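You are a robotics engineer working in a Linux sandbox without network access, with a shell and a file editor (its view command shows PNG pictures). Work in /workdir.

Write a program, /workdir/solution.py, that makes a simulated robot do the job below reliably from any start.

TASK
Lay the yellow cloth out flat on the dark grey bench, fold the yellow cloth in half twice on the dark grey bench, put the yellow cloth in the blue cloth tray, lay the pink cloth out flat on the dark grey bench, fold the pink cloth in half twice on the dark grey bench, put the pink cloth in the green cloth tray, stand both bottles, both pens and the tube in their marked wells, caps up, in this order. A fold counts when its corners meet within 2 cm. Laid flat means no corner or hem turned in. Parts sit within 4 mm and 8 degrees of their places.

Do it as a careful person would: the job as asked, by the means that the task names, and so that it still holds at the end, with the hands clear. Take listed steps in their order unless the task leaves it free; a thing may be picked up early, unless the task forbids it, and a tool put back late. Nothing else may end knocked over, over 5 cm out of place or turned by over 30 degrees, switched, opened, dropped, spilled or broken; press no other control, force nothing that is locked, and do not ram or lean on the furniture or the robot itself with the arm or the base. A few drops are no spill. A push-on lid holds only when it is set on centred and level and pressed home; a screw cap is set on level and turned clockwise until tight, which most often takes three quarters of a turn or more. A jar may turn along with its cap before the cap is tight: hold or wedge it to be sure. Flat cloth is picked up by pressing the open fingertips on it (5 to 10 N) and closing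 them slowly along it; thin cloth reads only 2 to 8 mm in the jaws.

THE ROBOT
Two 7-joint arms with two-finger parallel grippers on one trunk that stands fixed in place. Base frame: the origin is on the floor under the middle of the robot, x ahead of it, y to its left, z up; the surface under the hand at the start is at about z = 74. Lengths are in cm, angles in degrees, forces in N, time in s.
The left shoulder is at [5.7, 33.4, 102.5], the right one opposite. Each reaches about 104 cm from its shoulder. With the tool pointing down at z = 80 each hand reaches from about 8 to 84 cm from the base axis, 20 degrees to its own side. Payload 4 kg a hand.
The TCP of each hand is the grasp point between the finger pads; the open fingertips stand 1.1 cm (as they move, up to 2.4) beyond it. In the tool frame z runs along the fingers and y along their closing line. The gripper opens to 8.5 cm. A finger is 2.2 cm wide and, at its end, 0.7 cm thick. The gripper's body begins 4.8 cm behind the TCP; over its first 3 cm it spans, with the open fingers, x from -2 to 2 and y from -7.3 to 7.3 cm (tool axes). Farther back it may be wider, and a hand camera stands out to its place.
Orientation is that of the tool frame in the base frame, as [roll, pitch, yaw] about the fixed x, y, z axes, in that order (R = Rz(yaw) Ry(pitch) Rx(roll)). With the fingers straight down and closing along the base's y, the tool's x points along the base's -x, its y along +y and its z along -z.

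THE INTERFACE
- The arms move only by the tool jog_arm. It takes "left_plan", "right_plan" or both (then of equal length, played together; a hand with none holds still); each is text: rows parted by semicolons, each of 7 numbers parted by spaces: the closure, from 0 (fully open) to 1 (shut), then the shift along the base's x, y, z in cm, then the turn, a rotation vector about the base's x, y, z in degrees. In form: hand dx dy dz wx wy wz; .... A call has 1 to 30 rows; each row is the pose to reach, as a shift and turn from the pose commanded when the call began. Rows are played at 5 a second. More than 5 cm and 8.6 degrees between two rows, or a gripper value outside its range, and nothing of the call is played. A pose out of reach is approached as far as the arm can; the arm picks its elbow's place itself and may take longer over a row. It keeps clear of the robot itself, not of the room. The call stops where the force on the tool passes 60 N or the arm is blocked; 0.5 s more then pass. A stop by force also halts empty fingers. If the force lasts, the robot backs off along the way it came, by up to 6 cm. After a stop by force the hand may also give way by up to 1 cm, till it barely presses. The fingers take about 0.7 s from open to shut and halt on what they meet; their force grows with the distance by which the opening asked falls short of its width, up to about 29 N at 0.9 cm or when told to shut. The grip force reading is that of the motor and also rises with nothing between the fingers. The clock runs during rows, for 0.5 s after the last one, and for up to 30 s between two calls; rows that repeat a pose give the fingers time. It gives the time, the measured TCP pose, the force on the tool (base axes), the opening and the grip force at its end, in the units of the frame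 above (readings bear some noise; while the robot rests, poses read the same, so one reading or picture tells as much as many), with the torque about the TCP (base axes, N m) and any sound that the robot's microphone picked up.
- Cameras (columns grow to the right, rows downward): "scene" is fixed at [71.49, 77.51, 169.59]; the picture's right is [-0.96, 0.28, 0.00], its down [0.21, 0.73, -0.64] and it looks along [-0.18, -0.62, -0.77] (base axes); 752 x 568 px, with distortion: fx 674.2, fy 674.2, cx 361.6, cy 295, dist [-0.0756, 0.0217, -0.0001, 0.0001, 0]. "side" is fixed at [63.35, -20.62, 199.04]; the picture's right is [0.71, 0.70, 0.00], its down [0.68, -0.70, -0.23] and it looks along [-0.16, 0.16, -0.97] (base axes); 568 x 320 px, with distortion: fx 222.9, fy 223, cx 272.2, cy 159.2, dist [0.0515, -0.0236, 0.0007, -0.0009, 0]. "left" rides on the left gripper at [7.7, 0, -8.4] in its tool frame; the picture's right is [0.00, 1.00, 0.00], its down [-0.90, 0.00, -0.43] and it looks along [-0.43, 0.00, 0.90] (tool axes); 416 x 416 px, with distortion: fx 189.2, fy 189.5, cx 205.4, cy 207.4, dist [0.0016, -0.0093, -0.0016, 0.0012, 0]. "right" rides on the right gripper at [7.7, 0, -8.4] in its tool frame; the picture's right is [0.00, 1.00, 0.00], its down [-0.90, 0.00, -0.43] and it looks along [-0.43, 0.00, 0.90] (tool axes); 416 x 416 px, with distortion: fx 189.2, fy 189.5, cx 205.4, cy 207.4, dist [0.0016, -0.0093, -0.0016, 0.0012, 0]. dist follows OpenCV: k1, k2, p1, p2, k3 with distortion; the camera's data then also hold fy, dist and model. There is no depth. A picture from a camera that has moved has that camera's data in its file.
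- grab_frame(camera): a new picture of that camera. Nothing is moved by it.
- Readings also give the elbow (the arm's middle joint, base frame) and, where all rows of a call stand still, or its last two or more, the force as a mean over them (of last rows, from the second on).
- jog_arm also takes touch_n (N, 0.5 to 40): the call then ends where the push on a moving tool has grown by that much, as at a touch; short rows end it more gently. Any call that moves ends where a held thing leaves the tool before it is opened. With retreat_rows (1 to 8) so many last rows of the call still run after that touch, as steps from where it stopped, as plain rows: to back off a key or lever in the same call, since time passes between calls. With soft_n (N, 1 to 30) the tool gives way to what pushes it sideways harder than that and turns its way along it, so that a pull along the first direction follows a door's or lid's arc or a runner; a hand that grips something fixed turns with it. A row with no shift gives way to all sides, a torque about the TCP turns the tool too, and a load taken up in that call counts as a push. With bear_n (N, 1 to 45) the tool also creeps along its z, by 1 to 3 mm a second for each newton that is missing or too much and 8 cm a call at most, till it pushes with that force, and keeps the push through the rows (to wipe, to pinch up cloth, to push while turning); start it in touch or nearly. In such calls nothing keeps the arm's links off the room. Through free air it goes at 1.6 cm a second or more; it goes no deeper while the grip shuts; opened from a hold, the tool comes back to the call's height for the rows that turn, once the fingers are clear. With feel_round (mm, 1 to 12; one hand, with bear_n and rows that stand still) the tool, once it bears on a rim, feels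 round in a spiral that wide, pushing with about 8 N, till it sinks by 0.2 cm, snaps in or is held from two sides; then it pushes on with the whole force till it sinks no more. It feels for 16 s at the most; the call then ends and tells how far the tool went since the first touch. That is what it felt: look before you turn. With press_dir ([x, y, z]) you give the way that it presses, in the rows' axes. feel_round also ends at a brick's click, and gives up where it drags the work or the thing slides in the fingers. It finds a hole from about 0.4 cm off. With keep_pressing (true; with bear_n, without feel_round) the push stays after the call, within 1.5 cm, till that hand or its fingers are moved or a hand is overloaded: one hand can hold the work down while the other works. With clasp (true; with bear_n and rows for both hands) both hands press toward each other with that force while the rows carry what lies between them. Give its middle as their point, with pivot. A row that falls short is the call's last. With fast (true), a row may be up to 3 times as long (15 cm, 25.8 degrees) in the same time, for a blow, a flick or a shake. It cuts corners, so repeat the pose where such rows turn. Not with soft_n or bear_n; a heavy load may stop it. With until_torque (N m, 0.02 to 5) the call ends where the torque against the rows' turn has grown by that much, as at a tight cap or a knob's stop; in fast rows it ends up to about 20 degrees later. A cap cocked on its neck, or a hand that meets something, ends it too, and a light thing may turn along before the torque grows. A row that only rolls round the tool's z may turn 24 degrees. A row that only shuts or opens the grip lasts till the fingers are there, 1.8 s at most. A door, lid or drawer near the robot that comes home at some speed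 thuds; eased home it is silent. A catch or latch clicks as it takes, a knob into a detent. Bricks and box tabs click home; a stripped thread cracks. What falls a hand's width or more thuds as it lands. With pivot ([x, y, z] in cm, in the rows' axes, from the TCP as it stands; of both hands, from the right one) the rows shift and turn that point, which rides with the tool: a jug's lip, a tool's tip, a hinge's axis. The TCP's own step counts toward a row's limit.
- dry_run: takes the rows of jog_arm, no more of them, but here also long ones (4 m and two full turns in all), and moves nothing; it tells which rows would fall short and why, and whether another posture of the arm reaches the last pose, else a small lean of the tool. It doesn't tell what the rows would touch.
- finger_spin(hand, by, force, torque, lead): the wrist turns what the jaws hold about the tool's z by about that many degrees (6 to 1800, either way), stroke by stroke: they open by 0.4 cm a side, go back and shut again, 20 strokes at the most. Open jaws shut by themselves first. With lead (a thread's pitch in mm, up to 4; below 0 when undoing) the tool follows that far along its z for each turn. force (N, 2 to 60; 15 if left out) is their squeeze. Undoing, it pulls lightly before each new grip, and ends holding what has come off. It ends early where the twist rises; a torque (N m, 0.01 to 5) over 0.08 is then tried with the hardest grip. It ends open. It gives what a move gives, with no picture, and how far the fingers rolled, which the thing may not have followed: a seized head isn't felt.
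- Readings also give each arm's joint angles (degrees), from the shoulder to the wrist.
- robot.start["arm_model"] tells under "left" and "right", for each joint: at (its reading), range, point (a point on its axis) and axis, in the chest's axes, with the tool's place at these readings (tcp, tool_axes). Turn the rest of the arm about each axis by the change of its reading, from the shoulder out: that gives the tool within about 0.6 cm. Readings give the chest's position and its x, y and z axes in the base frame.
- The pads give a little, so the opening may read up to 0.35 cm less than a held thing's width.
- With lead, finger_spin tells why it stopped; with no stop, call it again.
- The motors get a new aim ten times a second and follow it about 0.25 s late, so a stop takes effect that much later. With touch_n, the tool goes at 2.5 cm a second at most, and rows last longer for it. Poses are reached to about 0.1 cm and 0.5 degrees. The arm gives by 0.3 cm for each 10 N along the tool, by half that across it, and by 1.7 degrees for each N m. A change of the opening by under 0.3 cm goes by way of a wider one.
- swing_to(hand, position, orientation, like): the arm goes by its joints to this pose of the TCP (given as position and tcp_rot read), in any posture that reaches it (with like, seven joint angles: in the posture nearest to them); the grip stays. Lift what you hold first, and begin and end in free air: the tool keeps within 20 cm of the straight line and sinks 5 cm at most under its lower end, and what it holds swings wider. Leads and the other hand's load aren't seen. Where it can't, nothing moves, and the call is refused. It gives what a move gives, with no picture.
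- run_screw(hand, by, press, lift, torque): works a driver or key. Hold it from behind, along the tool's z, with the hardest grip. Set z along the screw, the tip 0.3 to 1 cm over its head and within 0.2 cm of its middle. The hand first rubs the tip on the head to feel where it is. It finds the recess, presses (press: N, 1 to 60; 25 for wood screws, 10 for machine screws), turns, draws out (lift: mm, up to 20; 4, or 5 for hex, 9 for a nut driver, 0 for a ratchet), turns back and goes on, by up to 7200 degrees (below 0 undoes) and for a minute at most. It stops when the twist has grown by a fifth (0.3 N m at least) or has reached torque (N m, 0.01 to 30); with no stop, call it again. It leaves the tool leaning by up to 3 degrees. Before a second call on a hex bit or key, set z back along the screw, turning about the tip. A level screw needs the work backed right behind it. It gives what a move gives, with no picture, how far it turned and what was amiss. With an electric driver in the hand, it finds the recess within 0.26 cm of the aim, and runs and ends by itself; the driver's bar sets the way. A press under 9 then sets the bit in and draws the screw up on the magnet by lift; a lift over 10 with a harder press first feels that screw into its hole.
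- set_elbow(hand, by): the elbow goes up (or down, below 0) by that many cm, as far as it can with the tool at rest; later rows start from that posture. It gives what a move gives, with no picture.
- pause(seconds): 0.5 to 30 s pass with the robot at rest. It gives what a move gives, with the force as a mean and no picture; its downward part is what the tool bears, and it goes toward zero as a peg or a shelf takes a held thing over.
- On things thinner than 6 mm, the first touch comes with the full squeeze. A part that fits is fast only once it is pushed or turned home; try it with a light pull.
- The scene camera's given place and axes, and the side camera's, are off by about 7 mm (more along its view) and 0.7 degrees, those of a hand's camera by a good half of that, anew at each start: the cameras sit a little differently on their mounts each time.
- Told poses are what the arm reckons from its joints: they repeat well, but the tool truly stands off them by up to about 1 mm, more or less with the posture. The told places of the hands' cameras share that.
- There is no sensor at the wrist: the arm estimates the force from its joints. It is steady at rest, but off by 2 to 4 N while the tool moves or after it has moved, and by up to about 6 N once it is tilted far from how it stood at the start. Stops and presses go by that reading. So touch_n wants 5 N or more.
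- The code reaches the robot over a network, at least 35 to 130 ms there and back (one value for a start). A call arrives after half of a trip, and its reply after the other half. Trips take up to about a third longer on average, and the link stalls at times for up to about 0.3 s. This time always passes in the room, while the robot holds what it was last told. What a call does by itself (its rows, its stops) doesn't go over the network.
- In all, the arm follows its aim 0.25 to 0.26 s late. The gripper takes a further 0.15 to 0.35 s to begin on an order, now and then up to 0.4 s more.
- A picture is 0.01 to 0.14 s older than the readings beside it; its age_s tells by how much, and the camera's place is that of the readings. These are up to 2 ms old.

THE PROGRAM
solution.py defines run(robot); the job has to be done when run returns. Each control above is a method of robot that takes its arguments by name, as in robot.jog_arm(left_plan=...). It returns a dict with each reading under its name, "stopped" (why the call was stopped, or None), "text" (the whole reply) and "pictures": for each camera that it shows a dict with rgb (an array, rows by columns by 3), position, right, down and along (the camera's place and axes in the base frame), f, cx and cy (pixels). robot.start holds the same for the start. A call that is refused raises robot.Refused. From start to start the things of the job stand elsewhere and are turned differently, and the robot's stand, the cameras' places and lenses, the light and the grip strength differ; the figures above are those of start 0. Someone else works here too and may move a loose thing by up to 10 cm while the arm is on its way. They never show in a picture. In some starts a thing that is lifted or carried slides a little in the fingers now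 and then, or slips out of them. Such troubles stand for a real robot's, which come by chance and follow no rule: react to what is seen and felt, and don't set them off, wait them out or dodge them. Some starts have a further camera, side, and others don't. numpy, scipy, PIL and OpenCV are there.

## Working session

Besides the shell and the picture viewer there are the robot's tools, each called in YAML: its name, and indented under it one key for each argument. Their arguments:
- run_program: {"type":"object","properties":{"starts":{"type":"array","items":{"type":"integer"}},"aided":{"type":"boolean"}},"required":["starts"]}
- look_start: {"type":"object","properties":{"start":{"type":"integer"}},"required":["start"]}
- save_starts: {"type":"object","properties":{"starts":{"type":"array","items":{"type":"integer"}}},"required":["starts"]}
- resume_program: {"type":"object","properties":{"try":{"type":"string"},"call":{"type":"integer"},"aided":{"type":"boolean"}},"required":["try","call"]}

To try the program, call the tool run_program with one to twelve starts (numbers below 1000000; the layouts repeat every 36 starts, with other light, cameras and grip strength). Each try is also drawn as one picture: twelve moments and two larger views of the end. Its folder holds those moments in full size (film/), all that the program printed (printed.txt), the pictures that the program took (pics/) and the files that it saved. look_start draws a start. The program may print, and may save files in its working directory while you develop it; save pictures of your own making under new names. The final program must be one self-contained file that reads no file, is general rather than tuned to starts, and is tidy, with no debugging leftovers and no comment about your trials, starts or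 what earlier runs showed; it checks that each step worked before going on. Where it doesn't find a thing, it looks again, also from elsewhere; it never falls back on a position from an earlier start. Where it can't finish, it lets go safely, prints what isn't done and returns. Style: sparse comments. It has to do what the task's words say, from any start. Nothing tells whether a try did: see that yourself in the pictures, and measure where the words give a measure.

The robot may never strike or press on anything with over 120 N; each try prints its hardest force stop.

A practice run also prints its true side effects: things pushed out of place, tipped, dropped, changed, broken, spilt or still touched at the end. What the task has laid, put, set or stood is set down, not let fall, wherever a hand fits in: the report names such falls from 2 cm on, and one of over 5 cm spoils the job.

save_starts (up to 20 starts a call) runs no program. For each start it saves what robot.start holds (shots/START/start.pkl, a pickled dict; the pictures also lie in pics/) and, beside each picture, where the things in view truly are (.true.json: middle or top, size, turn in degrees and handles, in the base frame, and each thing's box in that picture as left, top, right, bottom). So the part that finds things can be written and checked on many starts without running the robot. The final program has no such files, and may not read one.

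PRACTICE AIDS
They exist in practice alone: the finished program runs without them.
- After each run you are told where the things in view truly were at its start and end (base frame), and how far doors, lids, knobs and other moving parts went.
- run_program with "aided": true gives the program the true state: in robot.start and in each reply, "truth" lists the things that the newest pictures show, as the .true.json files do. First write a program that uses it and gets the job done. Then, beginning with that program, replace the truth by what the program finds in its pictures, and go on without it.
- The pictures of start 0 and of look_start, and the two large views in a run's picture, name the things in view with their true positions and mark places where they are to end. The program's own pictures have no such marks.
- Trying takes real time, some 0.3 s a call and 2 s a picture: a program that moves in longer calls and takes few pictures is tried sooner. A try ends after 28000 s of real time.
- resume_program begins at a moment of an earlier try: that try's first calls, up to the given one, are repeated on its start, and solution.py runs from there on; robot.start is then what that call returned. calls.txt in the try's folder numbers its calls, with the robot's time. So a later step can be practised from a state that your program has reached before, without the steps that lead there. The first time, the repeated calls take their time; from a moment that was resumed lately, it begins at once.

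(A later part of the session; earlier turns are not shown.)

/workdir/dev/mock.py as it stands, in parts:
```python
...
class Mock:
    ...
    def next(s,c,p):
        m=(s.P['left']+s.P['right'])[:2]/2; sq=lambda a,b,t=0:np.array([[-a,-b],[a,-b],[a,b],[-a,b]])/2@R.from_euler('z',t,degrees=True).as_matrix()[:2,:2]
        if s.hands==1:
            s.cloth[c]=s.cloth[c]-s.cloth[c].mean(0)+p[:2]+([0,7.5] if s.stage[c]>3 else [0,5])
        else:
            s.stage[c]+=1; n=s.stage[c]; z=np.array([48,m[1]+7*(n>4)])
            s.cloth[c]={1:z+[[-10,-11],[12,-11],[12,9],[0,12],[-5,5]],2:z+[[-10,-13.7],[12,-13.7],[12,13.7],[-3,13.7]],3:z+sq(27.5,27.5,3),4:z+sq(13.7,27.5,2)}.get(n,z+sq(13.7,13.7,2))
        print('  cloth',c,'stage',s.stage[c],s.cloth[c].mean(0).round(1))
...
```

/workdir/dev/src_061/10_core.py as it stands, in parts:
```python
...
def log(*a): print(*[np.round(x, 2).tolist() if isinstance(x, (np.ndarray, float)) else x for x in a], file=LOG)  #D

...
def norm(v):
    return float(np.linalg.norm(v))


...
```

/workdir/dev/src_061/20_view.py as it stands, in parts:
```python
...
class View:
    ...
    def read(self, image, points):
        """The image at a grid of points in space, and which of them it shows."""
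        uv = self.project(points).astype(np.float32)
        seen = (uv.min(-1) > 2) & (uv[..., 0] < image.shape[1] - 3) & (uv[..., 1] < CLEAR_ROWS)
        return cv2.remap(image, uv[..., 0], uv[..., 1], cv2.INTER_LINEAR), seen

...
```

```bash
cd /workdir && cat dev/y0.py; cat dev/y.sh; grep -n "def pinch" -A22 dev/src_054/40_cloth.py; grep -n "def fold" -A45 dev/src_054/40_cloth.py | tail -48; grep -n "rim_beside(x)" dev/src_054/40_cloth.py; grep -n "def put_in" -A45 dev/src_054/40_cloth.py
```

```text
np.set_printoptions(precision=1, suppress=True, linewidth=200)
def corners(rig, what, cam="scene"):
    rig.call("grab_frame", camera=cam)
    t = rig.thing("yellow cloth")
    if not t: return print(what, "unseen")
    k = np.array(t["own_corners"]) - [0, 0, 74]
    q = max(norm(a - b) for a in k for b in k)
    print(what, "w %.2f %.2f" % (rig.width("left"), rig.width("right")), "z %.1f %.1f" % (rig.pose("left").p[2], rig.pose("right").p[2]), "top %.1f" % (t["top_z"] - 74), "q %.1f" % q, *k)
    return k
def stay(rig, hands, widths, **o):
    rig.play({h: [rig.pose(h).but(grip=closure(w)) for w in widths] for h in hands}, **o)
def up(rig, hands, dz, width=None, n=2):
    rig.play({h: [rig.pose(h).shifted([0, 0, dz]).but(grip=rig.grip[h] if width is None else closure(width))] * n for h in hands})
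def down(c, plan):
    c.rig.move({h: [q.shifted([0, 0, 4]), q.shifted([0, 0, 0.8])] for h, q in plan.items()})
    c.press(plan)
def setup(robot, offs=(-5.2, 5.2), span=4.5):
    job, rig, c = resume(robot)
    views = [rig.look(h) for h in HANDS]
    patch = find_patch(views, "yellow", BENCH + 0.4)
    k = np.array(rig.thing("yellow cloth")["own_corners"])[:, :2]
    c.crease = np.array([np.sign(patch.middle[0] - k[:, 0].mean()), 0])
    lines = [(patch.middles[k], patch.middles[k + 2]) for k in (0, 1)]
    a, b = min(lines, key=lambda line: norm(line[1] - line[0]))
    along = unit(b - a); inward = along * np.sign(along @ c.crease)
    ends = [Spot((a + b) / 2 + d * inward, [across(along)], True, span) for d in offs]
    choices = [(*c.pair_plan(spots, 180), spots) for spots in (dict(zip(HANDS, ends)), dict(zip(HANDS, ends[::-1])))]
    _, plan, spots = min(choices, key=lambda choice: choice[0])
    hem = next(h for h in HANDS if spots[h] is ends[0])
    c.hover(plan)
    views = {h: rig.look(h) for h in HANDS}
    shift = sum(c.to_middle(patch, views[h], spots[h]) for h in HANDS) / 2
    plan = {h: q.shifted(at(shift, 0)) for h, q in plan.items()}
    print("hem", hem, [(q.p, round(q.yaw), q.lean) for q in plan.values()])
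    c.mid, c.job = (a + b) / 2, job
    return rig, c, plan, hem, OTHER[hem]
def finish(rig, c):
    corners(rig, "gripped")
    poses = c.hang(np.zeros(2), at(c.mid, BENCH + 17), 180)
    if not poses: return print("lost")
    ways, way, lean = c.runway(poses, False, c.job.trays["blue"][:, 0].mean())
    c.carry({h: ways[h][:1] for h in HANDS}, step=2.5, hold=3)
    corners(rig, "hanging")
    c.carry(ways, step=2.5)
    c.release(HANDS, way, lean)
    corners(rig, "laid")

def v_unpin(robot, last=2.6, rise=0.9, span=4.5):
    rig, c, plan, hem, cr = setup(robot, span=span)
    down(c, plan)
    stay(rig, HANDS, [*np.linspace(span, last, 7)[1:], last], **PRESS)
    corners(rig, "gathered", hem)
    up(rig, HANDS, rise)
    corners(rig, "risen", hem)
    c.shut(HANDS, 6)
    corners(rig, "shut", hem)
    finish(rig, c)

def v_tent(robot, lift=2.5, last=2.6):
    rig, c, plan, hem, cr = setup(robot)
    down(c, plan)
    stay(rig, HANDS, [*np.linspace(4.5, last, 7)[1:], last], **PRESS)
    up(rig, [hem], 1.0)
    stay(rig, [hem], [4.5] * 3)
    stay(rig, [cr], [*np.linspace(last, 1.3, 5)[1:], 1.3], **PRESS)
    up(rig, [cr], 0.6)
    c.shut([cr], 3)
    corners(rig, "crease", hem)
    rig.move({cr: rig.pose(cr).shifted([0, 0, lift])}, step=1)
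    corners(rig, "tent", hem)
    c.shut([hem], 8)
    corners(rig, "shut", hem)
    rig.move({hem: rig.pose(hem).shifted([0, 0, 1.5])}, step=1)
    finish(rig, c)

def v_deep(robot, wide=8.0, last=3.0):
    rig, c, plan, hem, cr = setup(robot)
    down(c, plan)
    stay(rig, HANDS, [*np.linspace(4.5, 2.4, 7)[1:], 2.4], **PRESS)
    up(rig, HANDS, 1.0)
    stay(rig, HANDS, [wide] * 4)
    corners(rig, "first", hem)
    rig.move({h: rig.pose(h).but(p=at(rig.pose(h).p, BENCH + tip_length(wide) + 0.9)) for h in HANDS})
    c.press(HANDS)
    stay(rig, HANDS, [*np.linspace(wide, last, 11)[1:], last], **PRESS)
    corners(rig, "second", hem)
    up(rig, HANDS, 1.0)
    c.shut(HANDS, 6)
    corners(rig, "shut", hem)
    finish(rig, c)
#!/bin/bash
cd /workdir; printf 'def run(robot):\n    %s\n' "$1" > dev/y1.py; python3 dev/build.py dev/cur.py dev/y0.py dev/y1.py
294:    def pinch(self, plan, doubled=False):
295-        """Presses the open fingertips on flat cloth and draws them shut; two layers are let free before the last of it."""
296-        rig = self.rig
297-        rig.move({h: [q.shifted([0, 0, 4]), q.shifted([0, 0, 0.8])] for h, q in plan.items()})
298-        self.press(plan)
299-        if doubled:
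300-            rig.play({h: [rig.pose(h).but(grip=closure(w)) for w in (*np.linspace(NARROW, 1.3, 9)[1:], 1.3)] for h in plan}, **PRESS)
301-            rig.play({h: [rig.pose(h).shifted([0, 0, 0.4])] * 2 for h in plan})
302-            self.shut(plan, 3)
303-        else:
304-            self.shut(plan, 8, **PRESS)
305-
306-    def pluck(self, plan, heights):
307-        """Takes only the topmost folds, so that no pile is crushed; goes deeper while the fingers stay empty."""
308-        rig = self.rig
309-        for height in heights:
310-            rig.move({h: [rig.pose(h).but(grip=q.grip), q.shifted([0, 0, 6]), q.shifted([0, 0, height])] for h, q in plan.items()})
311-            self.shut(plan, 4)
312-            rig.move({h: rig.pose(h).shifted([0, 0, 3.5]) for h in plan}, step=2)
313-            plan = {h: q for h, q in plan.items() if not self.holds(h)}
314-            if not plan:
315-                return
316-        rig.play({h: [rig.pose(h).but(grip=q.grip)] * 2 for h, q in plan.items()})
222-        """Pairs of spots on the folds, far apart and to one side of the cloth."""
--
540:    def fold(self, patch, first, goal_x):
541-        """Lifts the cloth along a middle line and lays the two hanging halves down together."""
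542-        rig = self.rig
543-        lines = [(patch.middles[k], patch.middles[k + 2]) for k in (0, 1)]
544-        a, b = min(lines, key=lambda line: abs(unit(line[1] - line[0])[0]) if first else norm(line[1] - line[0]))
545-        along = unit(b - a)
546-        inset, goal = (FROM_SIDE, 90) if first else ((norm(b - a) - 10.4) / 2, 180)
547-        ends = [Spot(xy, [across(along)], True, NARROW) for xy in (a + inset * along, b - inset * along)]
548-        choices = [(*self.pair_plan(spots, goal), spots) for spots in (dict(zip(HANDS, ends)), dict(zip(HANDS, ends[::-1])))]
549-        _, plan, spots = min(choices, key=lambda choice: choice[0])
550-        log("FOLD", first, "variant", 1, plan and [(np.round(q.p, 1).tolist(), round(q.yaw), np.round(q.lean).tolist()) for q in plan.values()])  #D
551-        if not plan:
552-            return self.fetch(patch)
553-        self.hover(plan)
554-        views = {h: rig.look(h) for h in HANDS}
555-        if not self.unmoved(patch, list(views.values())):
556-            return
557-        shifts = {h: self.to_middle(patch, views[h], spots[h]) for h in HANDS}
558-        shifts = shifts if first else dict.fromkeys(HANDS, sum(shifts.values()) / 2)
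559-        gripped = self.take(patch, {h: q.shifted(at(shifts[h], 0)) for h, q in plan.items()}, spots, doubled=not first)
560-        self.led = np.zeros(2)
561-        if not gripped or not (first or min(map(rig.width, HANDS)) > BOTH_LAYERS):
562-            log("UNDO", rig.width("left"), rig.width("right"))  #D
563-            self.spread(np.zeros(2), NARROW)
564-            return self.rise(HANDS)
565-        self.folds = 1 if first else 2
566-        poses = self.hang(np.zeros(2), at((a + b) / 2, BENCH + 17), goal)
567-        if poses:
568-            ways, way, lean = self.runway(poses, first, goal_x)
569-            steady = self.carry({h: ways[h][:1] for h in HANDS}, step=2.5, hold=3)
570-            self.spy("hanging")  #D
571-            if steady and self.carry(ways, step=2.5):
572-                return self.release(HANDS, way, lean)
573-        self.let_go(HANDS)
574-
575-    def put_in(self, patch, tray):
576-        """Clamps the last fold with one finger under it and draws the cloth over the rim; False if it must be laid out anew."""
577-        rig, hand = self.rig, "right"
578-        k = int(np.argmin(patch.middles[:, 1]))
579-        nose, out = patch.middles[k], unit(patch.middles[k] - patch.middles[k - 2])
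580-        way = min((unit(edge) for edge in tray - np.roll(tray, 1, 0)), key=lambda edge: edge[1])
581-        lacking = max(self.rim_beside(nose[0]) + 11.3, tray[:, 1].max() + 3) - nose[1]
582-        log("NOSE", nose, out, "lacking", float(lacking))  #D
583-        if lacking > 11:
584-            return False
585-        rig.travel({"left": resting("left")})
254:            choices = [(np.array([x, self.rim_beside(x) + 13]), np.array([0.0, -1.0])) for x in range(34, 64, 2)]
575:    def put_in(self, patch, tray):
576-        """Clamps the last fold with one finger under it and draws the cloth over the rim; False if it must be laid out anew."""
577-        rig, hand = self.rig, "right"
578-        k = int(np.argmin(patch.middles[:, 1]))
579-        nose, out = patch.middles[k], unit(patch.middles[k] - patch.middles[k - 2])
580-        way = min((unit(edge) for edge in tray - np.roll(tray, 1, 0)), key=lambda edge: edge[1])
581-        lacking = max(self.rim_beside(nose[0]) + 11.3, tray[:, 1].max() + 3) - nose[1]
582-        log("NOSE", nose, out, "lacking", float(lacking))  #D
583-        if lacking > 11:
584-            return False
585-        rig.travel({"left": resting("left")})
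586-        if lacking > 0:
587-            q = reaching(hand, by_tip(pose(np.zeros(3), -180, grip=1.0), patch.middles[k - 2] + 3 * out, 1.6))
588-            self.hover({hand: q})
589-            rig.move({hand: q})
590-            self.slide([hand], np.array([0, lacking + 1.5]))
591-            return True
592-
593-        def at_nose(s, height, width):
594-            return reaching(hand, slanted(nose + s * out, height, out, 54, width))
595-
596-        self.hover({hand: at_nose(1.2, 0.15, 3.2)})
597-        if not self.unmoved(patch, [rig.look(hand)]):
598-            return True
599-        rig.move({hand: at_nose(1.2, 0.15, 3.2)}, step=2.5, hold=1)
600-        rig.move({hand: at_nose(-0.7, 0.15, 3.2)}, step=0.5, hold=1)
601-        rig.play({hand: [at_nose(*step) for step in ((-0.7, 0.2, 2.4), (-0.8, 0.3, 1.7), (-1.0, 0.3, 1.2), (-1.2, 0.3, 0.8), (-1.3, 0.3, 0.6))]})
602-        if rig.width(hand) > 0.95:
603-            self.release([hand], out, 54)
604-            return False
605-        self.shut([hand], 1)
606-        path = [(-13, 4.2, 54), (-7, 4.2, 54), (0, 3.0, 45), (4.5, 1.3, 40), (6.2, 1.3, 40)]
607-        ways = [at_nose(1, 3.0, 0.6)] + [slanted(tray.mean(0) + d * way, height, way, lean, 0.6) for d, height, lean in path]
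608-        if self.holds(hand) and self.carry({hand: [q.but(grip=1.0) for q in ways]}, step=1.5):
609-            self.release([hand], way, 40)
610-        else:
611-            self.let_go([hand])
612-        return True
```

```bash
cd /workdir && cat dev/f6.py dev/f9.py dev/r2.py; ls runs | tail -14
```

```text
import sys,re,glob,ast,numpy as np
# per fold sequence: ear sizes when flat, corners after fold 1, corners after fold 2
np.set_printoptions(precision=1,suppress=True,linewidth=220)
def C(l): return np.array(ast.literal_eval(l.split(' at ')[1]))
for run in sys.argv[1:]:
  for d in sorted(glob.glob(f'runs/{run}_start*')):
    L=open(d+'/log.txt').read().split('\n'); ears={}; last=None; state=None
    for i,l in enumerate(L):
        if l.startswith('#'): n=l.split()[0]
        if l.startswith('CORNER'):
            w=l.split(); ears[int(w[1])]=(float(w[w.index('size')+1]),float(w[-1]))
        if l.startswith('FOLD True'): e0=dict(ears); state='f1'; tries=0
        if l.startswith('FOLD False'): tries+=1; state='f2try'; n2=n
        if l.startswith('RUNWAY') and state=='f2try': state='f2'
        if l.startswith('SEEN'):
            c=C(l)
            if state=='f1': c1=c; state=None
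            if state=='f2':
                state=None
                q=max(np.linalg.norm(a[:2]-b[:2]) for a in c for b in c)
                far=int(np.argmax([np.linalg.norm(a[:2]-np.median(c[:,:2],0)) for a in c]))
                end=np.sign(c1[:,1]-c1[:,1].mean()); top=[c1[k,2]>=max(c1[j,2] for j in range(4) if end[j]==end[k]) for k in range(4)]
                g=[np.linalg.norm(np.diff(c1[end==s][:,:2],axis=0)) for s in (1,-1)]
                nxt=[x for x in L[i+1:] if x.startswith(('NOSE','ROUND','FOLD','SEEN'))][:1]
                print(d[5:].ljust(12),n2.ljust(5),'try',tries,'q %.1f'%q,'far',far,'ACC' if nxt and nxt[0].startswith('NOSE') else '   ','| ears',*['%d:%.1f/%.1f'%(k,*e0.get(k,(9,9))) for k in (1,3)],'| f1 gaps %.1f %.1f'%tuple(g),*['%d%s%s z%.1f'%(k,'T' if top[k] else 'b','+' if end[k]>0 else '-',c1[k,2]-74) for k in (1,3)])
import sys,re,glob,ast,numpy as np
np.set_printoptions(precision=1,suppress=True,linewidth=220)
for d in sorted(glob.glob(f'runs/{sys.argv[1]}_start*')):
    L=open(d+'/log.txt').read().split('\n')
    for i,l in enumerate(L):
        if l.startswith('FOLD False'):
            n=[x for x in L[:i] if x.startswith('#')][-1].split()[0]
            prev=[x for x in L[:i] if x.startswith('SEEN')][-1]
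            c0=np.array(ast.literal_eval(prev.split(' at ')[1]))
            o=np.argsort(-c0[:,1])
            cands=[(a,b) for a in o[:2] for b in o[2:] if (a-b)%2]
            top=max(cands,key=lambda p:c0[p[0],2]+c0[p[1],2]); bot=min(cands,key=lambda p:c0[p[0],2]+c0[p[1],2])
            order=[top[0],bot[0],bot[1],top[1]]
            ws=[];out='';z=None
            for x in L[i+1:]:
                if x.startswith('#') and 'jog' in x:
                    w=re.findall(r'w(\d+\.\d+)/',x); zz=re.findall(r' [lr] \S+ \S+ (\S+) y',x)
                    if 'bear_n' in x and len(w)==2 and float(w[0])<4.3 or 'bear_n' in x and 'stopped' in x: ws.append('/'.join(w)+('!' if 'stopped' in x else ''))
                    if len(zz)==2: z=np.mean([float(v) for v in zz]); lw=w
                if x.startswith('SPY') and '[[' in x:
                    c=np.array(ast.literal_eval(x[x.index('[['):]))[order]; t=float(x.split()[2])
                    out=' apex-tcp %.1f drop %s w %s'%(t-z,z-c[:,2],lw); break
                if x.startswith('SEEN'): break
            print(d[14:],n,''.join(map(str,order)),'T+' if order[0]%2 else 'T-','hemhand','L' if c0[:,0].mean()<np.array([float(v) for v in re.findall(r'\[\(\[(\S+),',l)]+[0])[0]+5 else 'R',ws,out)
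import sys,re,glob,ast,numpy as np
# compact timeline per start
for d in sorted(glob.glob(f'runs/{sys.argv[1]}_start*')):
    if len(sys.argv)>2 and d.split('start')[1] not in sys.argv[2:]: continue
    out=[];n=0;t=0
    for l in open(d+'/log.txt'):
        m=re.match(r'#(\d+) \w+ \d+s t=([\d.]+)',l)
        if m: n,t=int(m[1]),float(m[2]); continue
        w=l.split()
        if not w: continue
        if w[0]=='SEEN':
            c=np.array(ast.literal_eval(l.split(' at ')[1]))
            a=int(w[3]); s=f'{a}'+('F' if 'FLAT' in l else '')+('!' if 'CUT' in l else '')
            g=lambda i,j:np.linalg.norm(c[i,:2]-c[j,:2])
            p=min(([g(0,1),g(2,3)],[g(0,3),g(1,2)]),key=sum)
            mx=max(g(i,j) for i in range(4) for j in range(i))
            if mx<8: s+=f'(q{mx:.1f})'
            elif max(p)<8 and 300<a<480: s+=f'(h{p[0]:.1f},{p[1]:.1f})'
            out.append(s)
        elif w[0]=='ROUND': out.append('>'+(''.join('f' if x=='True' else 'p' for x in re.findall(r'True|False',l)) or 'fetch'))
        elif w[0]=='LAY': out[-1]+=('W' if w[2]=='True' else '')+('+' if w[4]=='1.0' else '-')+('X' if w[-1]=='True' else '')
        elif w[0]=='FOLD': out.append(f'\n   @{n} FOLD{1 if w[1]=="True" else 2}/{w[3]}')
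        elif w[0]=='CORNER': out.append(f'c{w[1]}:{float(l.split("size")[1].split()[0]):.1f}'+('^' if float(w[-1])>0.35 else ''))
        elif w[0]=='RUNWAY': out.append('lean'+w[-1])
        elif w[0]=='EAR': out.append(f'@{n}EAR')
        elif w[0]=='CAUGHT': out.append('caught' if w[1]=='True' else 'missed')
        elif w[0]=='UNMOVED' and float(w[1])>=6: out.append('MOVED')
        elif w[0] in('CROWDED','SHORT','NOSE','STOWED','PARK'): out.append(f'{w[0]}@{n}')
        elif w[0]=='DONE': out.append(f'\n  DONE {w[2]} @{n} t={t:.0f}\n   ')
    print(d,' '.join(out),f'END@{n}')
060_start118
060_start119
061_start120
061_start121
061_start122
061_start123
061_start124
061_start125
061_start126
061_start127
061_start128
061_start129
061_start130
061_start131
```

```bash
cd /workdir && for r in 053 054 056 060 061; do echo $r; grep -h "^NOSE" runs/${r}_start*/log.txt | awk '{printf "%s ", $NF} END {print ""}'; grep -h "^RUNWAY" runs/${r}_start*/log.txt | grep "\[0.0, -1.0\]" | awk '{printf "%s/%s ", $2, $NF} END {print ""}'; done; python3 dev/f6.py 053 054
```

```text
053
-1.8 -1.78 -2.0 -1.73 -1.62 -2.07 -1.7 -2.3 -1.8 -2.61 
6.42/28 1.17/28 1.58/21 0.22/28 0.22/28 9.57/28 0.98/28 1.51/28 0.0/28 12.47/28 1.1/28 0.07/28 0.07/28 1.16/28 0.0/28 1.6/28 0.08/28 
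054
-0.5 -0.5 -0.1 -0.55 0.1 -1.18 -0.48 -0.1 -0.2 -0.16 -0.9 -0.39 -0.31 0.1 -1.69 -0.38 
0.19/28 1.52/28 1.52/28 1.94/28 1.78/28 0.68/28 0.68/28 0.79/28 11.61/28 9.06/21 7.31/28 1.53/28 1.53/28 12.41/28 12.43/28 1.25/28 1.23/28 1.86/21 2.26/21 1.16/28 1.75/28 0.01/28 
056
-0.21 -0.3 -0.3 -0.7 -0.07 -0.9 -0.21 -0.1 0.01 
3.34/28 3.34/28 0.72/28 0.69/28 0.7/28 9.77/28 0.96/28 0.96/28 3.0/21 3.01/21 3.42/21 1.61/21 9.61/28 13.27/28 4.28/28 2.43/28 3.88/28 3.89/28 3.88/28 4.54/28 2.72/28 2.7/28 
060
-0.3 -0.37 -1.21 -1.9 -0.06 -1.2 -2.19 -3.32 -4.43 -5.52 -6.58 -7.63 -8.65 -9.67 -10.69 -11.74 -12.72 -13.67 -14.67 -15.61 -16.68 -17.76 -18.74 -0.3 -0.3 -0.7 -1.1 -1.62 -2.3 -2.5 -3.03 -3.5 -4.02 -4.5 -5.07 -5.22 -5.62 -6.23 -6.79 -7.01 -0.59 -1.5 -0.54 -1.0 -0.4 -1.18 -0.3 -0.3 -0.38 -0.54 -0.38 -1.59 
10.54/28 8.99/28 9.02/28 8.92/28 9.99/28 9.93/28 12.11/28 11.93/28 15.23/28 15.21/28 1.16/28 0.58/28 3.53/28 2.85/28 8.19/28 8.13/28 6.44/28 2.44/28 0.7/28 7.45/28 7.52/28 2.04/28 3.51/28 2.5/21 2.67/21 
061
0.17 -1.44 -2.67 -3.91 -0.33 -0.57 -0.27 -1.24 -0.2 -0.0 -0.3 -0.47 -1.57 -0.1 -1.32 -2.49 -0.41 -0.45 -0.1 -1.08 -0.19 0.56 -1.4 -0.32 
8.36/28 2.57/28 2.05/28 2.99/21 4.66/28 4.66/28 2.99/28 3.36/28 2.63/28 5.05/21 4.8/21 11.69/28 4.25/28 1.35/28 1.36/28 7.97/28 8.09/28 10.87/28 11.96/28 9.68/28 11.17/28 4.06/28 4.06/28 2.35/28 
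053_start0   #192  try 1 q 3.5 far 3     | ears 1:0.6/1.0 3:0.4/0.7 | f1 gaps 0.4 0.2 1b+ z0.1 3T- z0.9
053_start13  #102  try 1 q 2.8 far 3 ACC | ears 1:0.3/0.3 3:0.4/0.2 | f1 gaps 0.4 0.8 1b+ z0.1 3T- z0.6
053_start17  #100  try 1 q 1.3 far 2 ACC | ears 1:-0.0/0.0 3:0.4/0.0 | f1 gaps 0.8 0.4 1b- z0.1 3T+ z0.3
053_start17  #267  try 1 q 6.4 far 3     | ears 1:-0.1/0.0 3:0.4/0.2 | f1 gaps 1.1 1.3 1T+ z0.1 3b- z0.1
053_start17  #374  try 1 q 3.6 far 1     | ears 1:0.1/0.2 3:0.6/0.0 | f1 gaps 0.5 1.1 1b+ z0.1 3T- z0.1
053_start21  #322  try 1 q 6.7 far 1     | ears 1:0.1/0.0 3:0.1/0.0 | f1 gaps 0.3 0.7 1b+ z0.5 3T- z0.1
053_start24  #338  try 1 q 1.4 far 2 ACC | ears 1:0.1/0.0 3:0.2/0.6 | f1 gaps 0.3 0.6 1T+ z0.2 3b- z0.1
053_start28  #128  try 1 q 1.0 far 2 ACC | ears 1:0.3/0.4 3:0.1/0.4 | f1 gaps 0.2 0.2 1T+ z0.7 3b- z0.1
053_start28  #326  try 1 q 5.9 far 1     | ears 1:-0.0/0.0 3:-0.2/0.0 | f1 gaps 0.4 0.1 1b- z0.1 3T+ z0.3
053_start3   #173  try 1 q 5.6 far 1     | ears 1:0.1/0.1 3:0.3/0.6 | f1 gaps 0.5 0.3 1b- z0.1 3T+ z0.7
053_start35  #93   try 1 q 1.9 far 1 ACC | ears 1:0.3/0.5 3:0.4/0.2 | f1 gaps 0.4 0.2 1T- z0.7 3b+ z0.1
053_start35  #204  try 1 q 8.6 far 3     | ears 1:0.4/0.0 3:-0.3/0.1 | f1 gaps 0.6 0.4 1T+ z0.5 3b- z0.1
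053_start35  #370  try 1 q 1.3 far 3 ACC | ears 1:0.2/0.4 3:0.6/1.1 | f1 gaps 0.6 0.3 1b+ z0.1 3T- z1.4
053_start4   #114  try 1 q 1.2 far 2 ACC | ears 1:0.6/1.2 3:0.1/0.0 | f1 gaps 0.6 0.2 1T+ z1.6 3b- z0.1
053_start4   #261  try 1 q 1.2 far 0 ACC | ears 1:-0.0/0.0 3:0.3/0.3 | f1 gaps 0.1 0.3 1T+ z0.3 3b- z0.1
053_start7   #190  try 1 q 1.5 far 3 ACC | ears 1:0.1/0.0 3:-0.1/0.1 | f1 gaps 0.5 0.2 1b+ z0.2 3T- z0.4
053_start7   #312  try 1 q 1.1 far 3 ACC | ears 1:0.1/0.0 3:0.5/0.0 | f1 gaps 0.4 0.3 1b+ z0.1 3T- z0.2
054_start10  #149  try 2 q 1.6 far 1 ACC | ears 1:0.4/0.5 3:0.4/0.1 | f1 gaps 0.8 0.2 1T- z0.8 3b+ z0.1
054_start10  #267  try 2 q 7.5 far 1     | ears 1:0.3/0.0 3:0.4/0.3 | f1 gaps 0.7 0.2 1T- z0.3 3b+ z0.1
054_start10  #381  try 1 q 1.2 far 2 ACC | ears 1:0.5/0.0 3:0.4/0.1 | f1 gaps 0.1 0.4 1b- z0.5 3T+ z0.5
054_start15  #138  try 2 q 2.6 far 1     | ears 1:0.4/0.0 3:0.4/0.2 | f1 gaps 0.4 0.6 1T+ z0.3 3b- z0.1
054_start15  #319  try 2 q 2.9 far 0     | ears 1:0.1/0.0 3:0.3/0.0 | f1 gaps 0.2 0.3 1T- z0.2 3b+ z0.1
054_start19  #149  try 3 q 3.5 far 0     | ears 1:0.3/0.5 3:0.0/0.1 | f1 gaps 0.4 0.7 1b- z0.1 3T+ z0.5
054_start19  #269  try 1 q 1.0 far 2 ACC | ears 1:0.4/1.4 3:0.2/0.5 | f1 gaps 1.0 0.6 1b- z0.1 3T+ z0.9
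054_start19  #402  try 1 q 4.6 far 1 ACC | ears 1:0.1/0.2 3:0.5/1.0 | f1 gaps 0.7 0.8 1T+ z0.4 3b- z0.1
054_start22  #102  try 1 q 1.2 far 2 ACC | ears 1:0.1/0.0 3:0.3/0.0 | f1 gaps 0.2 0.4 1b- z0.1 3T+ z0.3
054_start27  #116  try 1 q 0.9 far 1 ACC | ears 1:0.2/0.0 3:0.2/0.0 | f1 gaps 0.6 0.1 1T- z0.3 3b+ z0.1
054_start27  #619  try 3 q 3.0 far 2     | ears 1:0.4/0.0 3:0.3/1.1 | f1 gaps 0.5 0.2 1b+ z0.1 3T- z1.4
054_start31  #175  try 2 q 7.1 far 0     | ears 1:0.5/0.0 3:0.7/1.1 | f1 gaps 0.3 0.7 1T- z0.3 3T+ z0.1
054_start31  #324  try 1 q 1.0 far 2 ACC | ears 1:0.3/0.3 3:0.1/0.0 | f1 gaps 0.1 0.1 1b- z0.1 3T+ z0.2
054_start38  #152  try 3 q 8.8 far 2     | ears 1:0.3/0.2 3:0.3/0.5 | f1 gaps 0.8 0.5 1T- z0.1 3T+ z0.9
054_start38  #319  try 1 q 0.8 far 0 ACC | ears 1:0.6/0.7 3:0.1/0.4 | f1 gaps 0.2 0.1 1T+ z0.9 3b- z0.1
054_start45  #293  try 1 q 1.6 far 3 ACC | ears 1:0.1/0.5 3:0.5/0.7 | f1 gaps 0.9 1.5 1b+ z0.1 3T- z1.3
054_start45  #549  try 2 q 2.3 far 3     | ears 1:0.6/1.5 3:0.0/0.3 | f1 gaps 0.5 0.6 1b+ z0.1 3T- z0.7
054_start53  #235  try 1 q 1.1 far 2 ACC | ears 1:0.4/0.0 3:0.6/0.0 | f1 gaps 1.1 0.5 1b- z0.3 3T+ z0.3
054_start53  #533  try 3 q 2.9 far 3 ACC | ears 1:0.5/0.8 3:0.0/0.2 | f1 gaps 2.7 0.1 1b+ z0.1 3T- z0.4
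054_start6   #313  try 2 q 1.3 far 0 ACC | ears 1:0.3/0.4 3:0.8/1.0 | f1 gaps 0.3 0.3 1T+ z0.8 3b- z0.1
054_start8   #190  try 1 q 1.3 far 3 ACC | ears 1:0.1/0.1 3:0.1/0.0 | f1 gaps 0.4 0.4 1b+ z0.1 3T- z0.2
054_start8   #323  try 1 q 2.0 far 0 ACC | ears 1:0.5/0.0 3:0.3/0.0 | f1 gaps 0.5 0.5 1T- z0.1 3T+ z0.2
```

```bash
cd /workdir && grep -n "LANDING =" dev/src_0*/40_cloth.py; cat > dev/f10.py <<'E'
import sys,glob,ast,numpy as np
for run in sys.argv[1:]:
    ok=bad=0; gaps=[]; b=[]
    for d in sorted(glob.glob(f'runs/{run}_start*')):
        L=[l for l in open(d+'/log.txt').read().split('\n') if l and l[0]!='#']
        for i,l in enumerate(L):
            if l.startswith('FOLD True'):
                j=next((j for j in range(i+1,len(L)) if L[j].startswith('SEEN')),None)
                if j is None or not any(x.startswith('RUNWAY') for x in L[i:j]) or j+1>=len(L): continue
                c=np.array(ast.literal_eval(L[j].split(' at ')[1])); g=lambda i,j:np.linalg.norm(c[i,:2]-c[j,:2])
                p=min(([g(0,1),g(2,3)],[g(0,3),g(1,2)]),key=sum)
                k=next((x for x in L[j+1:] if not x.startswith(('ELBOW','JOINTS'))),'')
                if k.startswith('FOLD False'): ok+=1; gaps.append(max(p))
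                else: bad+=1; b.append(round(max(p),1))
    print(run,ok,bad,'gaps med %.1f max'%np.median(gaps),np.round(sorted(gaps)[-4:],1),'bad',b)
E
python3 dev/f10.py 053 054 056 060 061
```

```text
dev/src_050/40_cloth.py:14:LANDING = [(-23, 15), (-23, 12.3), (-23, 12.3), (-16, 10), (-10, 5.5), (-6, 1.4), (-4, 0.8), (0, 0.8)]
dev/src_053/40_cloth.py:14:LANDING = [(-23, 15), (-23, 12.3), (-23, 12.3), (-16, 10), (-10, 5.5), (-6, 1.4), (-4, 0.8), (0, 0.8)]
dev/src_054/40_cloth.py:15:LANDING = [(-25, 15), (-25, 13.1), (-13.5, 10.6), (-8.5, 6), (-4.5, 1.4), (-3, 0.8), (0, 0.8)]
dev/src_056/40_cloth.py:15:LANDING = [(-25, 15), (-25, 13.1), (-13.5, 10.6), (-8.5, 6), (-4.5, 1.4), (-3, 0.8), (0, 0.8)]
dev/src_060/40_cloth.py:15:FIRST_LANDING = [(-25, 15), (-25, 13.1), (-13.5, 10.6), (-8.5, 6), (-4.5, 1.4), (-3, 0.8), (0, 0.8)]
dev/src_060/40_cloth.py:16:SECOND_LANDING = [(-23, 13.3), (-23, 11.5), (-12, 9), (-7.8, 5.2), (-4.3, 1.4), (-3, 0.8), (0, 0.8)]
dev/src_061/40_cloth.py:15:FIRST_LANDING = [(-25, 15), (-25, 12.4), (-13, 8.9), (-8, 5.6), (-3.5, 1.4), (-2, 0.8), (0, 0.8)]
dev/src_061/40_cloth.py:16:SECOND_LANDING = [(-23, 13.3), (-23, 11), (-11, 7.3), (-6.5, 4.3), (-3, 1.2), (-1.7, 0.8), (0, 0.8)]
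053 17 3 gaps med 0.6 max [0.8 0.8 1.1 1.3] bad [np.float64(3.9), np.float64(0.8), np.float64(0.6)]
054 32 0 gaps med 0.6 max [1.  1.1 1.5 2.7] bad []
056 39 2 gaps med 0.7 max [1.5 1.6 2.2 5.9] bad [np.float64(1.7), np.float64(3.3)]
060 25 2 gaps med 0.7 max [1.3 1.3 1.3 5.9] bad [np.float64(1.1), np.float64(4.0)]
061 26 1 gaps med 0.7 max [1.1 1.2 1.4 1.8] bad [np.float64(1.5)]
```

```bash
cd /workdir && grep -h "^UNDO" runs/054_start*/log.txt runs/056_start*/log.txt | awk '{printf "%s/%s  ", $2,$3} END {print ""}'; python3 dev/f9.py 054; cat runs/058_start88/printed.txt runs/057_start88/printed.txt 2>/dev/null | cut -c1-220
```

```text
0.24/0.35  0.27/0.32  0.24/0.36  0.24/0.41  0.31/0.23  0.31/0.23  0.31/0.23  0.25/0.32  0.32/0.25  0.32/0.24  0.32/0.24  0.32/0.24  0.32/0.24  0.19/1.11  0.35/0.23  0.29/0.24  0.33/0.24  0.33/0.24  0.33/0.22  0.24/0.32  0.24/0.32  0.24/0.2  0.19/0.25  0.31/0.25  0.31/0.25  0.19/0.25  0.31/0.25  0.31/0.25  0.19/0.47  0.19/0.65  0.32/0.23  0.25/0.36  0.25/0.25  0.2/0.33  0.33/0.25  0.28/0.35  0.4/0.25  0.28/0.36  0.25/0.45  0.19/0.27  0.24/0.15  0.24/0.36  0.24/0.36  0.24/0.36  0.24/0.33  1.12/0.24  0.24/0.33  0.24/0.33  0.31/0.24  0.4/0.23  0.36/0.23  0.36/0.26  0.36/0.26  0.24/0.29  0.24/0.35  
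10 #135 0321 T- hemhand L ['1.27/1.24', '0.24/0.35'] 
10 #149 0321 T- hemhand L ['1.32/1.27']  apex-tcp -0.5 drop [14.2 14.5 14.5 14.1] w ['0.57', '0.41']
10 #252 2301 T- hemhand L ['1.32/1.27', '0.27/0.32'] 
10 #267 2301 T- hemhand L ['1.32/1.27']  apex-tcp -0.2 drop [13.7 17.1 17.1 13.8] w ['0.24', '0.32']
10 #381 3012 T+ hemhand L ['1.32/1.24']  apex-tcp -0.5 drop [13.5 14.5 14.2 14.3] w ['0.49', '0.35']
12 #166 1032 T+ hemhand L ['1.24/1.24', '0.24/0.36'] 
12 #180 1032 T+ hemhand L ['1.24/1.28', '0.24/0.41'] 
12 #307 1032 T+ hemhand L [] 
15 #124 1230 T+ hemhand R ['1.21/1.29', '0.31/0.23'] 
15 #138 1230 T+ hemhand R ['1.21/1.33']  apex-tcp -0.2 drop [11.2 14.2 14.2 13.8] w ['0.35', '0.35']
15 #305 0321 T- hemhand R ['1.25/1.29', '0.31/0.23'] 
15 #319 3322 T+ hemhand R ['1.25/1.36']  apex-tcp -0.4 drop [14.4 14.4 14.5 14.5] w ['0.31', '0.47']
15 #467 0123 T- hemhand R ['1.21/1.25', '0.31/0.23'] 
19 #121 3210 T+ hemhand L ['1.22/1.19', '0.25/0.32'] 
19 #135 3210 T+ hemhand L ['1.51/1.15', '0.32/0.25'] 
19 #149 3210 T+ hemhand L ['1.19/1.12']  apex-tcp 0.5 drop [11.7 14.5 14.5 12.6] w ['0.36', '0.40']
19 #269 3210 T+ hemhand L ['1.30/1.12']  apex-tcp -0.5 drop [13.2 14.5 14.5 14.3] w ['0.47', '0.36']
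19 #402 1230 T+ hemhand L ['1.19/1.19']  apex-tcp -0.5 drop [ 9.8 14.4 14.4 14.1] w ['0.43', '0.32']
22 #102 3012 T+ hemhand L ['1.24/1.24']  apex-tcp -0.5 drop [13.4 14.5 14.5 14.5] w ['0.48', '0.40']
27 #116 0321 T- hemhand R ['1.24/1.32']  apex-tcp -0.6 drop [13.5 14.1 14.8 14.3] w ['0.32', '0.35']
27 #420 0321 T- hemhand R ['1.24/1.27', '0.32/0.24'] 
27 #434 0321 T- hemhand R ['1.19/1.24', '0.32/0.24'] 
27 #448 0321 T- hemhand R ['1.27/1.32', '0.32/0.24'] 
27 #591 2103 T- hemhand R ['1.24/1.19', '0.32/0.24'] 
27 #605 2103 T- hemhand R ['1.19/1.43', '0.19/1.11'] 
27 #619 2103 T- hemhand R ['1.19/1.43']  apex-tcp -0.5 drop [11.6 14.4 14.4 14.1] w ['0.32', '1.00']
31 #161 0321 T- hemhand R ['1.19/1.25', '0.35/0.23'] 
31 #175 0321 T- hemhand R ['1.25/1.45']  apex-tcp -0.3 drop [11.4 16.5 16.6 13.5] w ['0.32', '0.87']
31 #324 3012 T+ hemhand R ['1.19/1.25']  apex-tcp -0.4 drop [13.6 14.7 14.8 14.2] w ['0.32', '0.64']
38 #124 3012 T+ hemhand R ['1.28/1.23', '0.29/0.24'] 
38 #138 3012 T+ hemhand R ['1.21/1.28', '0.33/0.24'] 
38 #152 3012 T+ hemhand R ['1.23/1.23']  apex-tcp 0.1 drop [13.1 16.9 16.7 12.4] w ['0.33', '0.24']
38 #319 1230 T+ hemhand R ['1.28/1.28']  apex-tcp -0.5 drop [13.3 14.4 14.6 14.4] w ['0.33', '0.48']
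38 #486 0321 T- hemhand R ['1.21/1.32'] 
38 #635 1230 T+ hemhand R ['1.21/1.23', '0.33/0.24'] 
38 #649 2103 T- hemhand R [] 
45 #293 0123 T- hemhand R ['1.26/1.26']  apex-tcp -0.5 drop [13.2 14.5 14.5 13.7] w ['0.33', '0.44']
45 #535 0123 T- hemhand R ['1.33/1.29', '0.33/0.22'] 
45 #549 0123 T- hemhand R ['1.29/1.29']  apex-tcp -0.4 drop [13.4 14.2 14.4 12.8] w ['0.37', '0.37']
53 #235 3012 T+ hemhand L ['1.24/1.16']  apex-tcp -0.6 drop [13.4 14.6 14.6 14.2] w ['0.48', '0.36']
53 #357 3012 T+ hemhand L ['1.28/1.20', '0.24/0.32'] 
53 #499 0123 T- hemhand L ['1.16/1.08', '0.24/0.32'] 
53 #519 0123 T- hemhand L ['1.16/1.16', '0.24/0.20'] 
53 #533 0123 T- hemhand L ['1.28/1.16']  apex-tcp -0.3 drop [13.8 13.6 14.2 12.7] w ['0.36', '0.36']
6 #139 0123 T- hemhand R ['1.24/1.24', '0.19/0.28'] 
6 #299 1230 T+ hemhand R ['1.15/1.21', '0.31/0.25'] 
6 #313 1230 T+ hemhand R ['1.15/1.12']  apex-tcp -0.5 drop [13.2 14.6 14.3 14. ] w ['0.31', '0.43']
6 #434 1032 T+ hemhand R ['1.21/1.21', '0.31/0.25'] 
6 #448 1032 T+ hemhand R ['1.21/1.15', '0.19/0.25'] 
6 #462 1032 T+ hemhand R ['1.21/1.15', '0.31/0.25'] 
6 #552 1032 T+ hemhand R ['1.12/1.21', '0.31/0.25'] 
6 #566 1032 T+ hemhand R ['1.15/1.21', '0.19/0.47'] 
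6 #580 1032 T+ hemhand R ['1.15/1.24', '0.19/0.65'] 
8 #190 2103 T- hemhand R ['1.29/1.33']  apex-tcp -0.5 drop [13.9 14.7 14.7 14.1] w ['0.31', '0.55']
8 #323 3210 T+ hemhand R ['1.33/1.29']  apex-tcp -0.5 drop [13.5 14.8 14.8 14.2] w ['0.31', '0.59']
resumed 056_start88
hem left [(array([40.8, -5.5, 76.5]), 179, array([16. , -0.3])), (array([52.4, -5.8, 76.5]), -181, array([-16. ,   0.3]))]
crease w 4.49 0.36 z 77.2 76.8 top 2.0 q 26.7 [41.1  7.6  0.1] [40.9  7.2  0.8] [ 42.4 -19.    1.7] [ 41.7 -18.8   0.1]
tent w 4.49 0.36 z 77.2 79.4 top 4.5 q 25.6 [41.4  7.1  0.1] [41.3  6.7  0.8] [ 42.6 -18.4   1.7] [ 41.9 -18.3   0.1]
shut w 0.41 0.36 z 77.2 79.3 top 4.4 q 24.3 [41.2  6.6  0.1] [41.3  6.4  0.8] [ 42.3 -17.6   1.8] [ 41.6 -17.6   0.1]
gripped w 0.41 0.36 z 78.7 79.3 top 4.6 q 23.8 [41.1  6.4  0.1] [41.2  6.1  0.8] [ 42.  -17.3   1.8] [ 41.2 -17.2   0.1]
hanging w 0.41 0.36 z 91.1 91.2 top 17.0 q 4.0 [45.8 15.3  2.6] [45.6 16.1  4. ] [46.  12.2  3. ] [45.9 13.5  2.8]
laid w 2.99 2.96 z 86.3 86.3 top 1.6 q 1.6 [45.7  1.6  0.2] [45.5  0.7  1. ] [45.3  0.1  0.1] [45.9  1.1  0.1]
resumed 056_start88
hem left [(array([40.8, -5.5, 76.5]), 179, array([16. , -0.3])), (array([52.4, -5.8, 76.5]), -181, array([-16. ,   0.3]))]
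gathered w 2.48 2.52 z 76.7 76.7 top 1.7 q 26.1 [39.9  7.4  0.1] [39.7  7.   0.7] [ 41.1 -18.6   1.7] [ 40.6 -18.5   0.1]
risen w 2.52 2.87 z 77.2 77.1 top 1.7 q 26.3 [39.9  7.5  0.1] [39.8  7.1  0.8] [ 41.2 -18.7   1.7] [ 40.6 -18.6   0.1]
shut w 0.41 0.32 z 77.2 77.1 top 2.3 q 24.4 [40.   6.7  0.1] [40.   6.4  0.8] [ 40.4 -17.6   1.7] [ 39.9 -17.6   0.1]
gripped w 0.41 0.32 z 77.2 77.1 top 2.3 q 24.4 [40.   6.7  0.1] [40.   6.4  0.8] [ 40.4 -17.6   1.7] [ 39.9 -17.6   0.1]
hanging w 0.36 0.32 z 91.2 91.1 top 16.4 q 4.0 [45.6 14.2  2.2] [45.3 15.7  3.2] [45.8 11.7  2.9] [45.6 13.5  2.3]
laid w 2.99 2.96 z 86.3 86.3 top 1.5 q 1.3 [45.6  1.8  0.3] [45.5  1.4  1. ] [45.3  0.5  0.1] [45.7  1.5  0.1]
```

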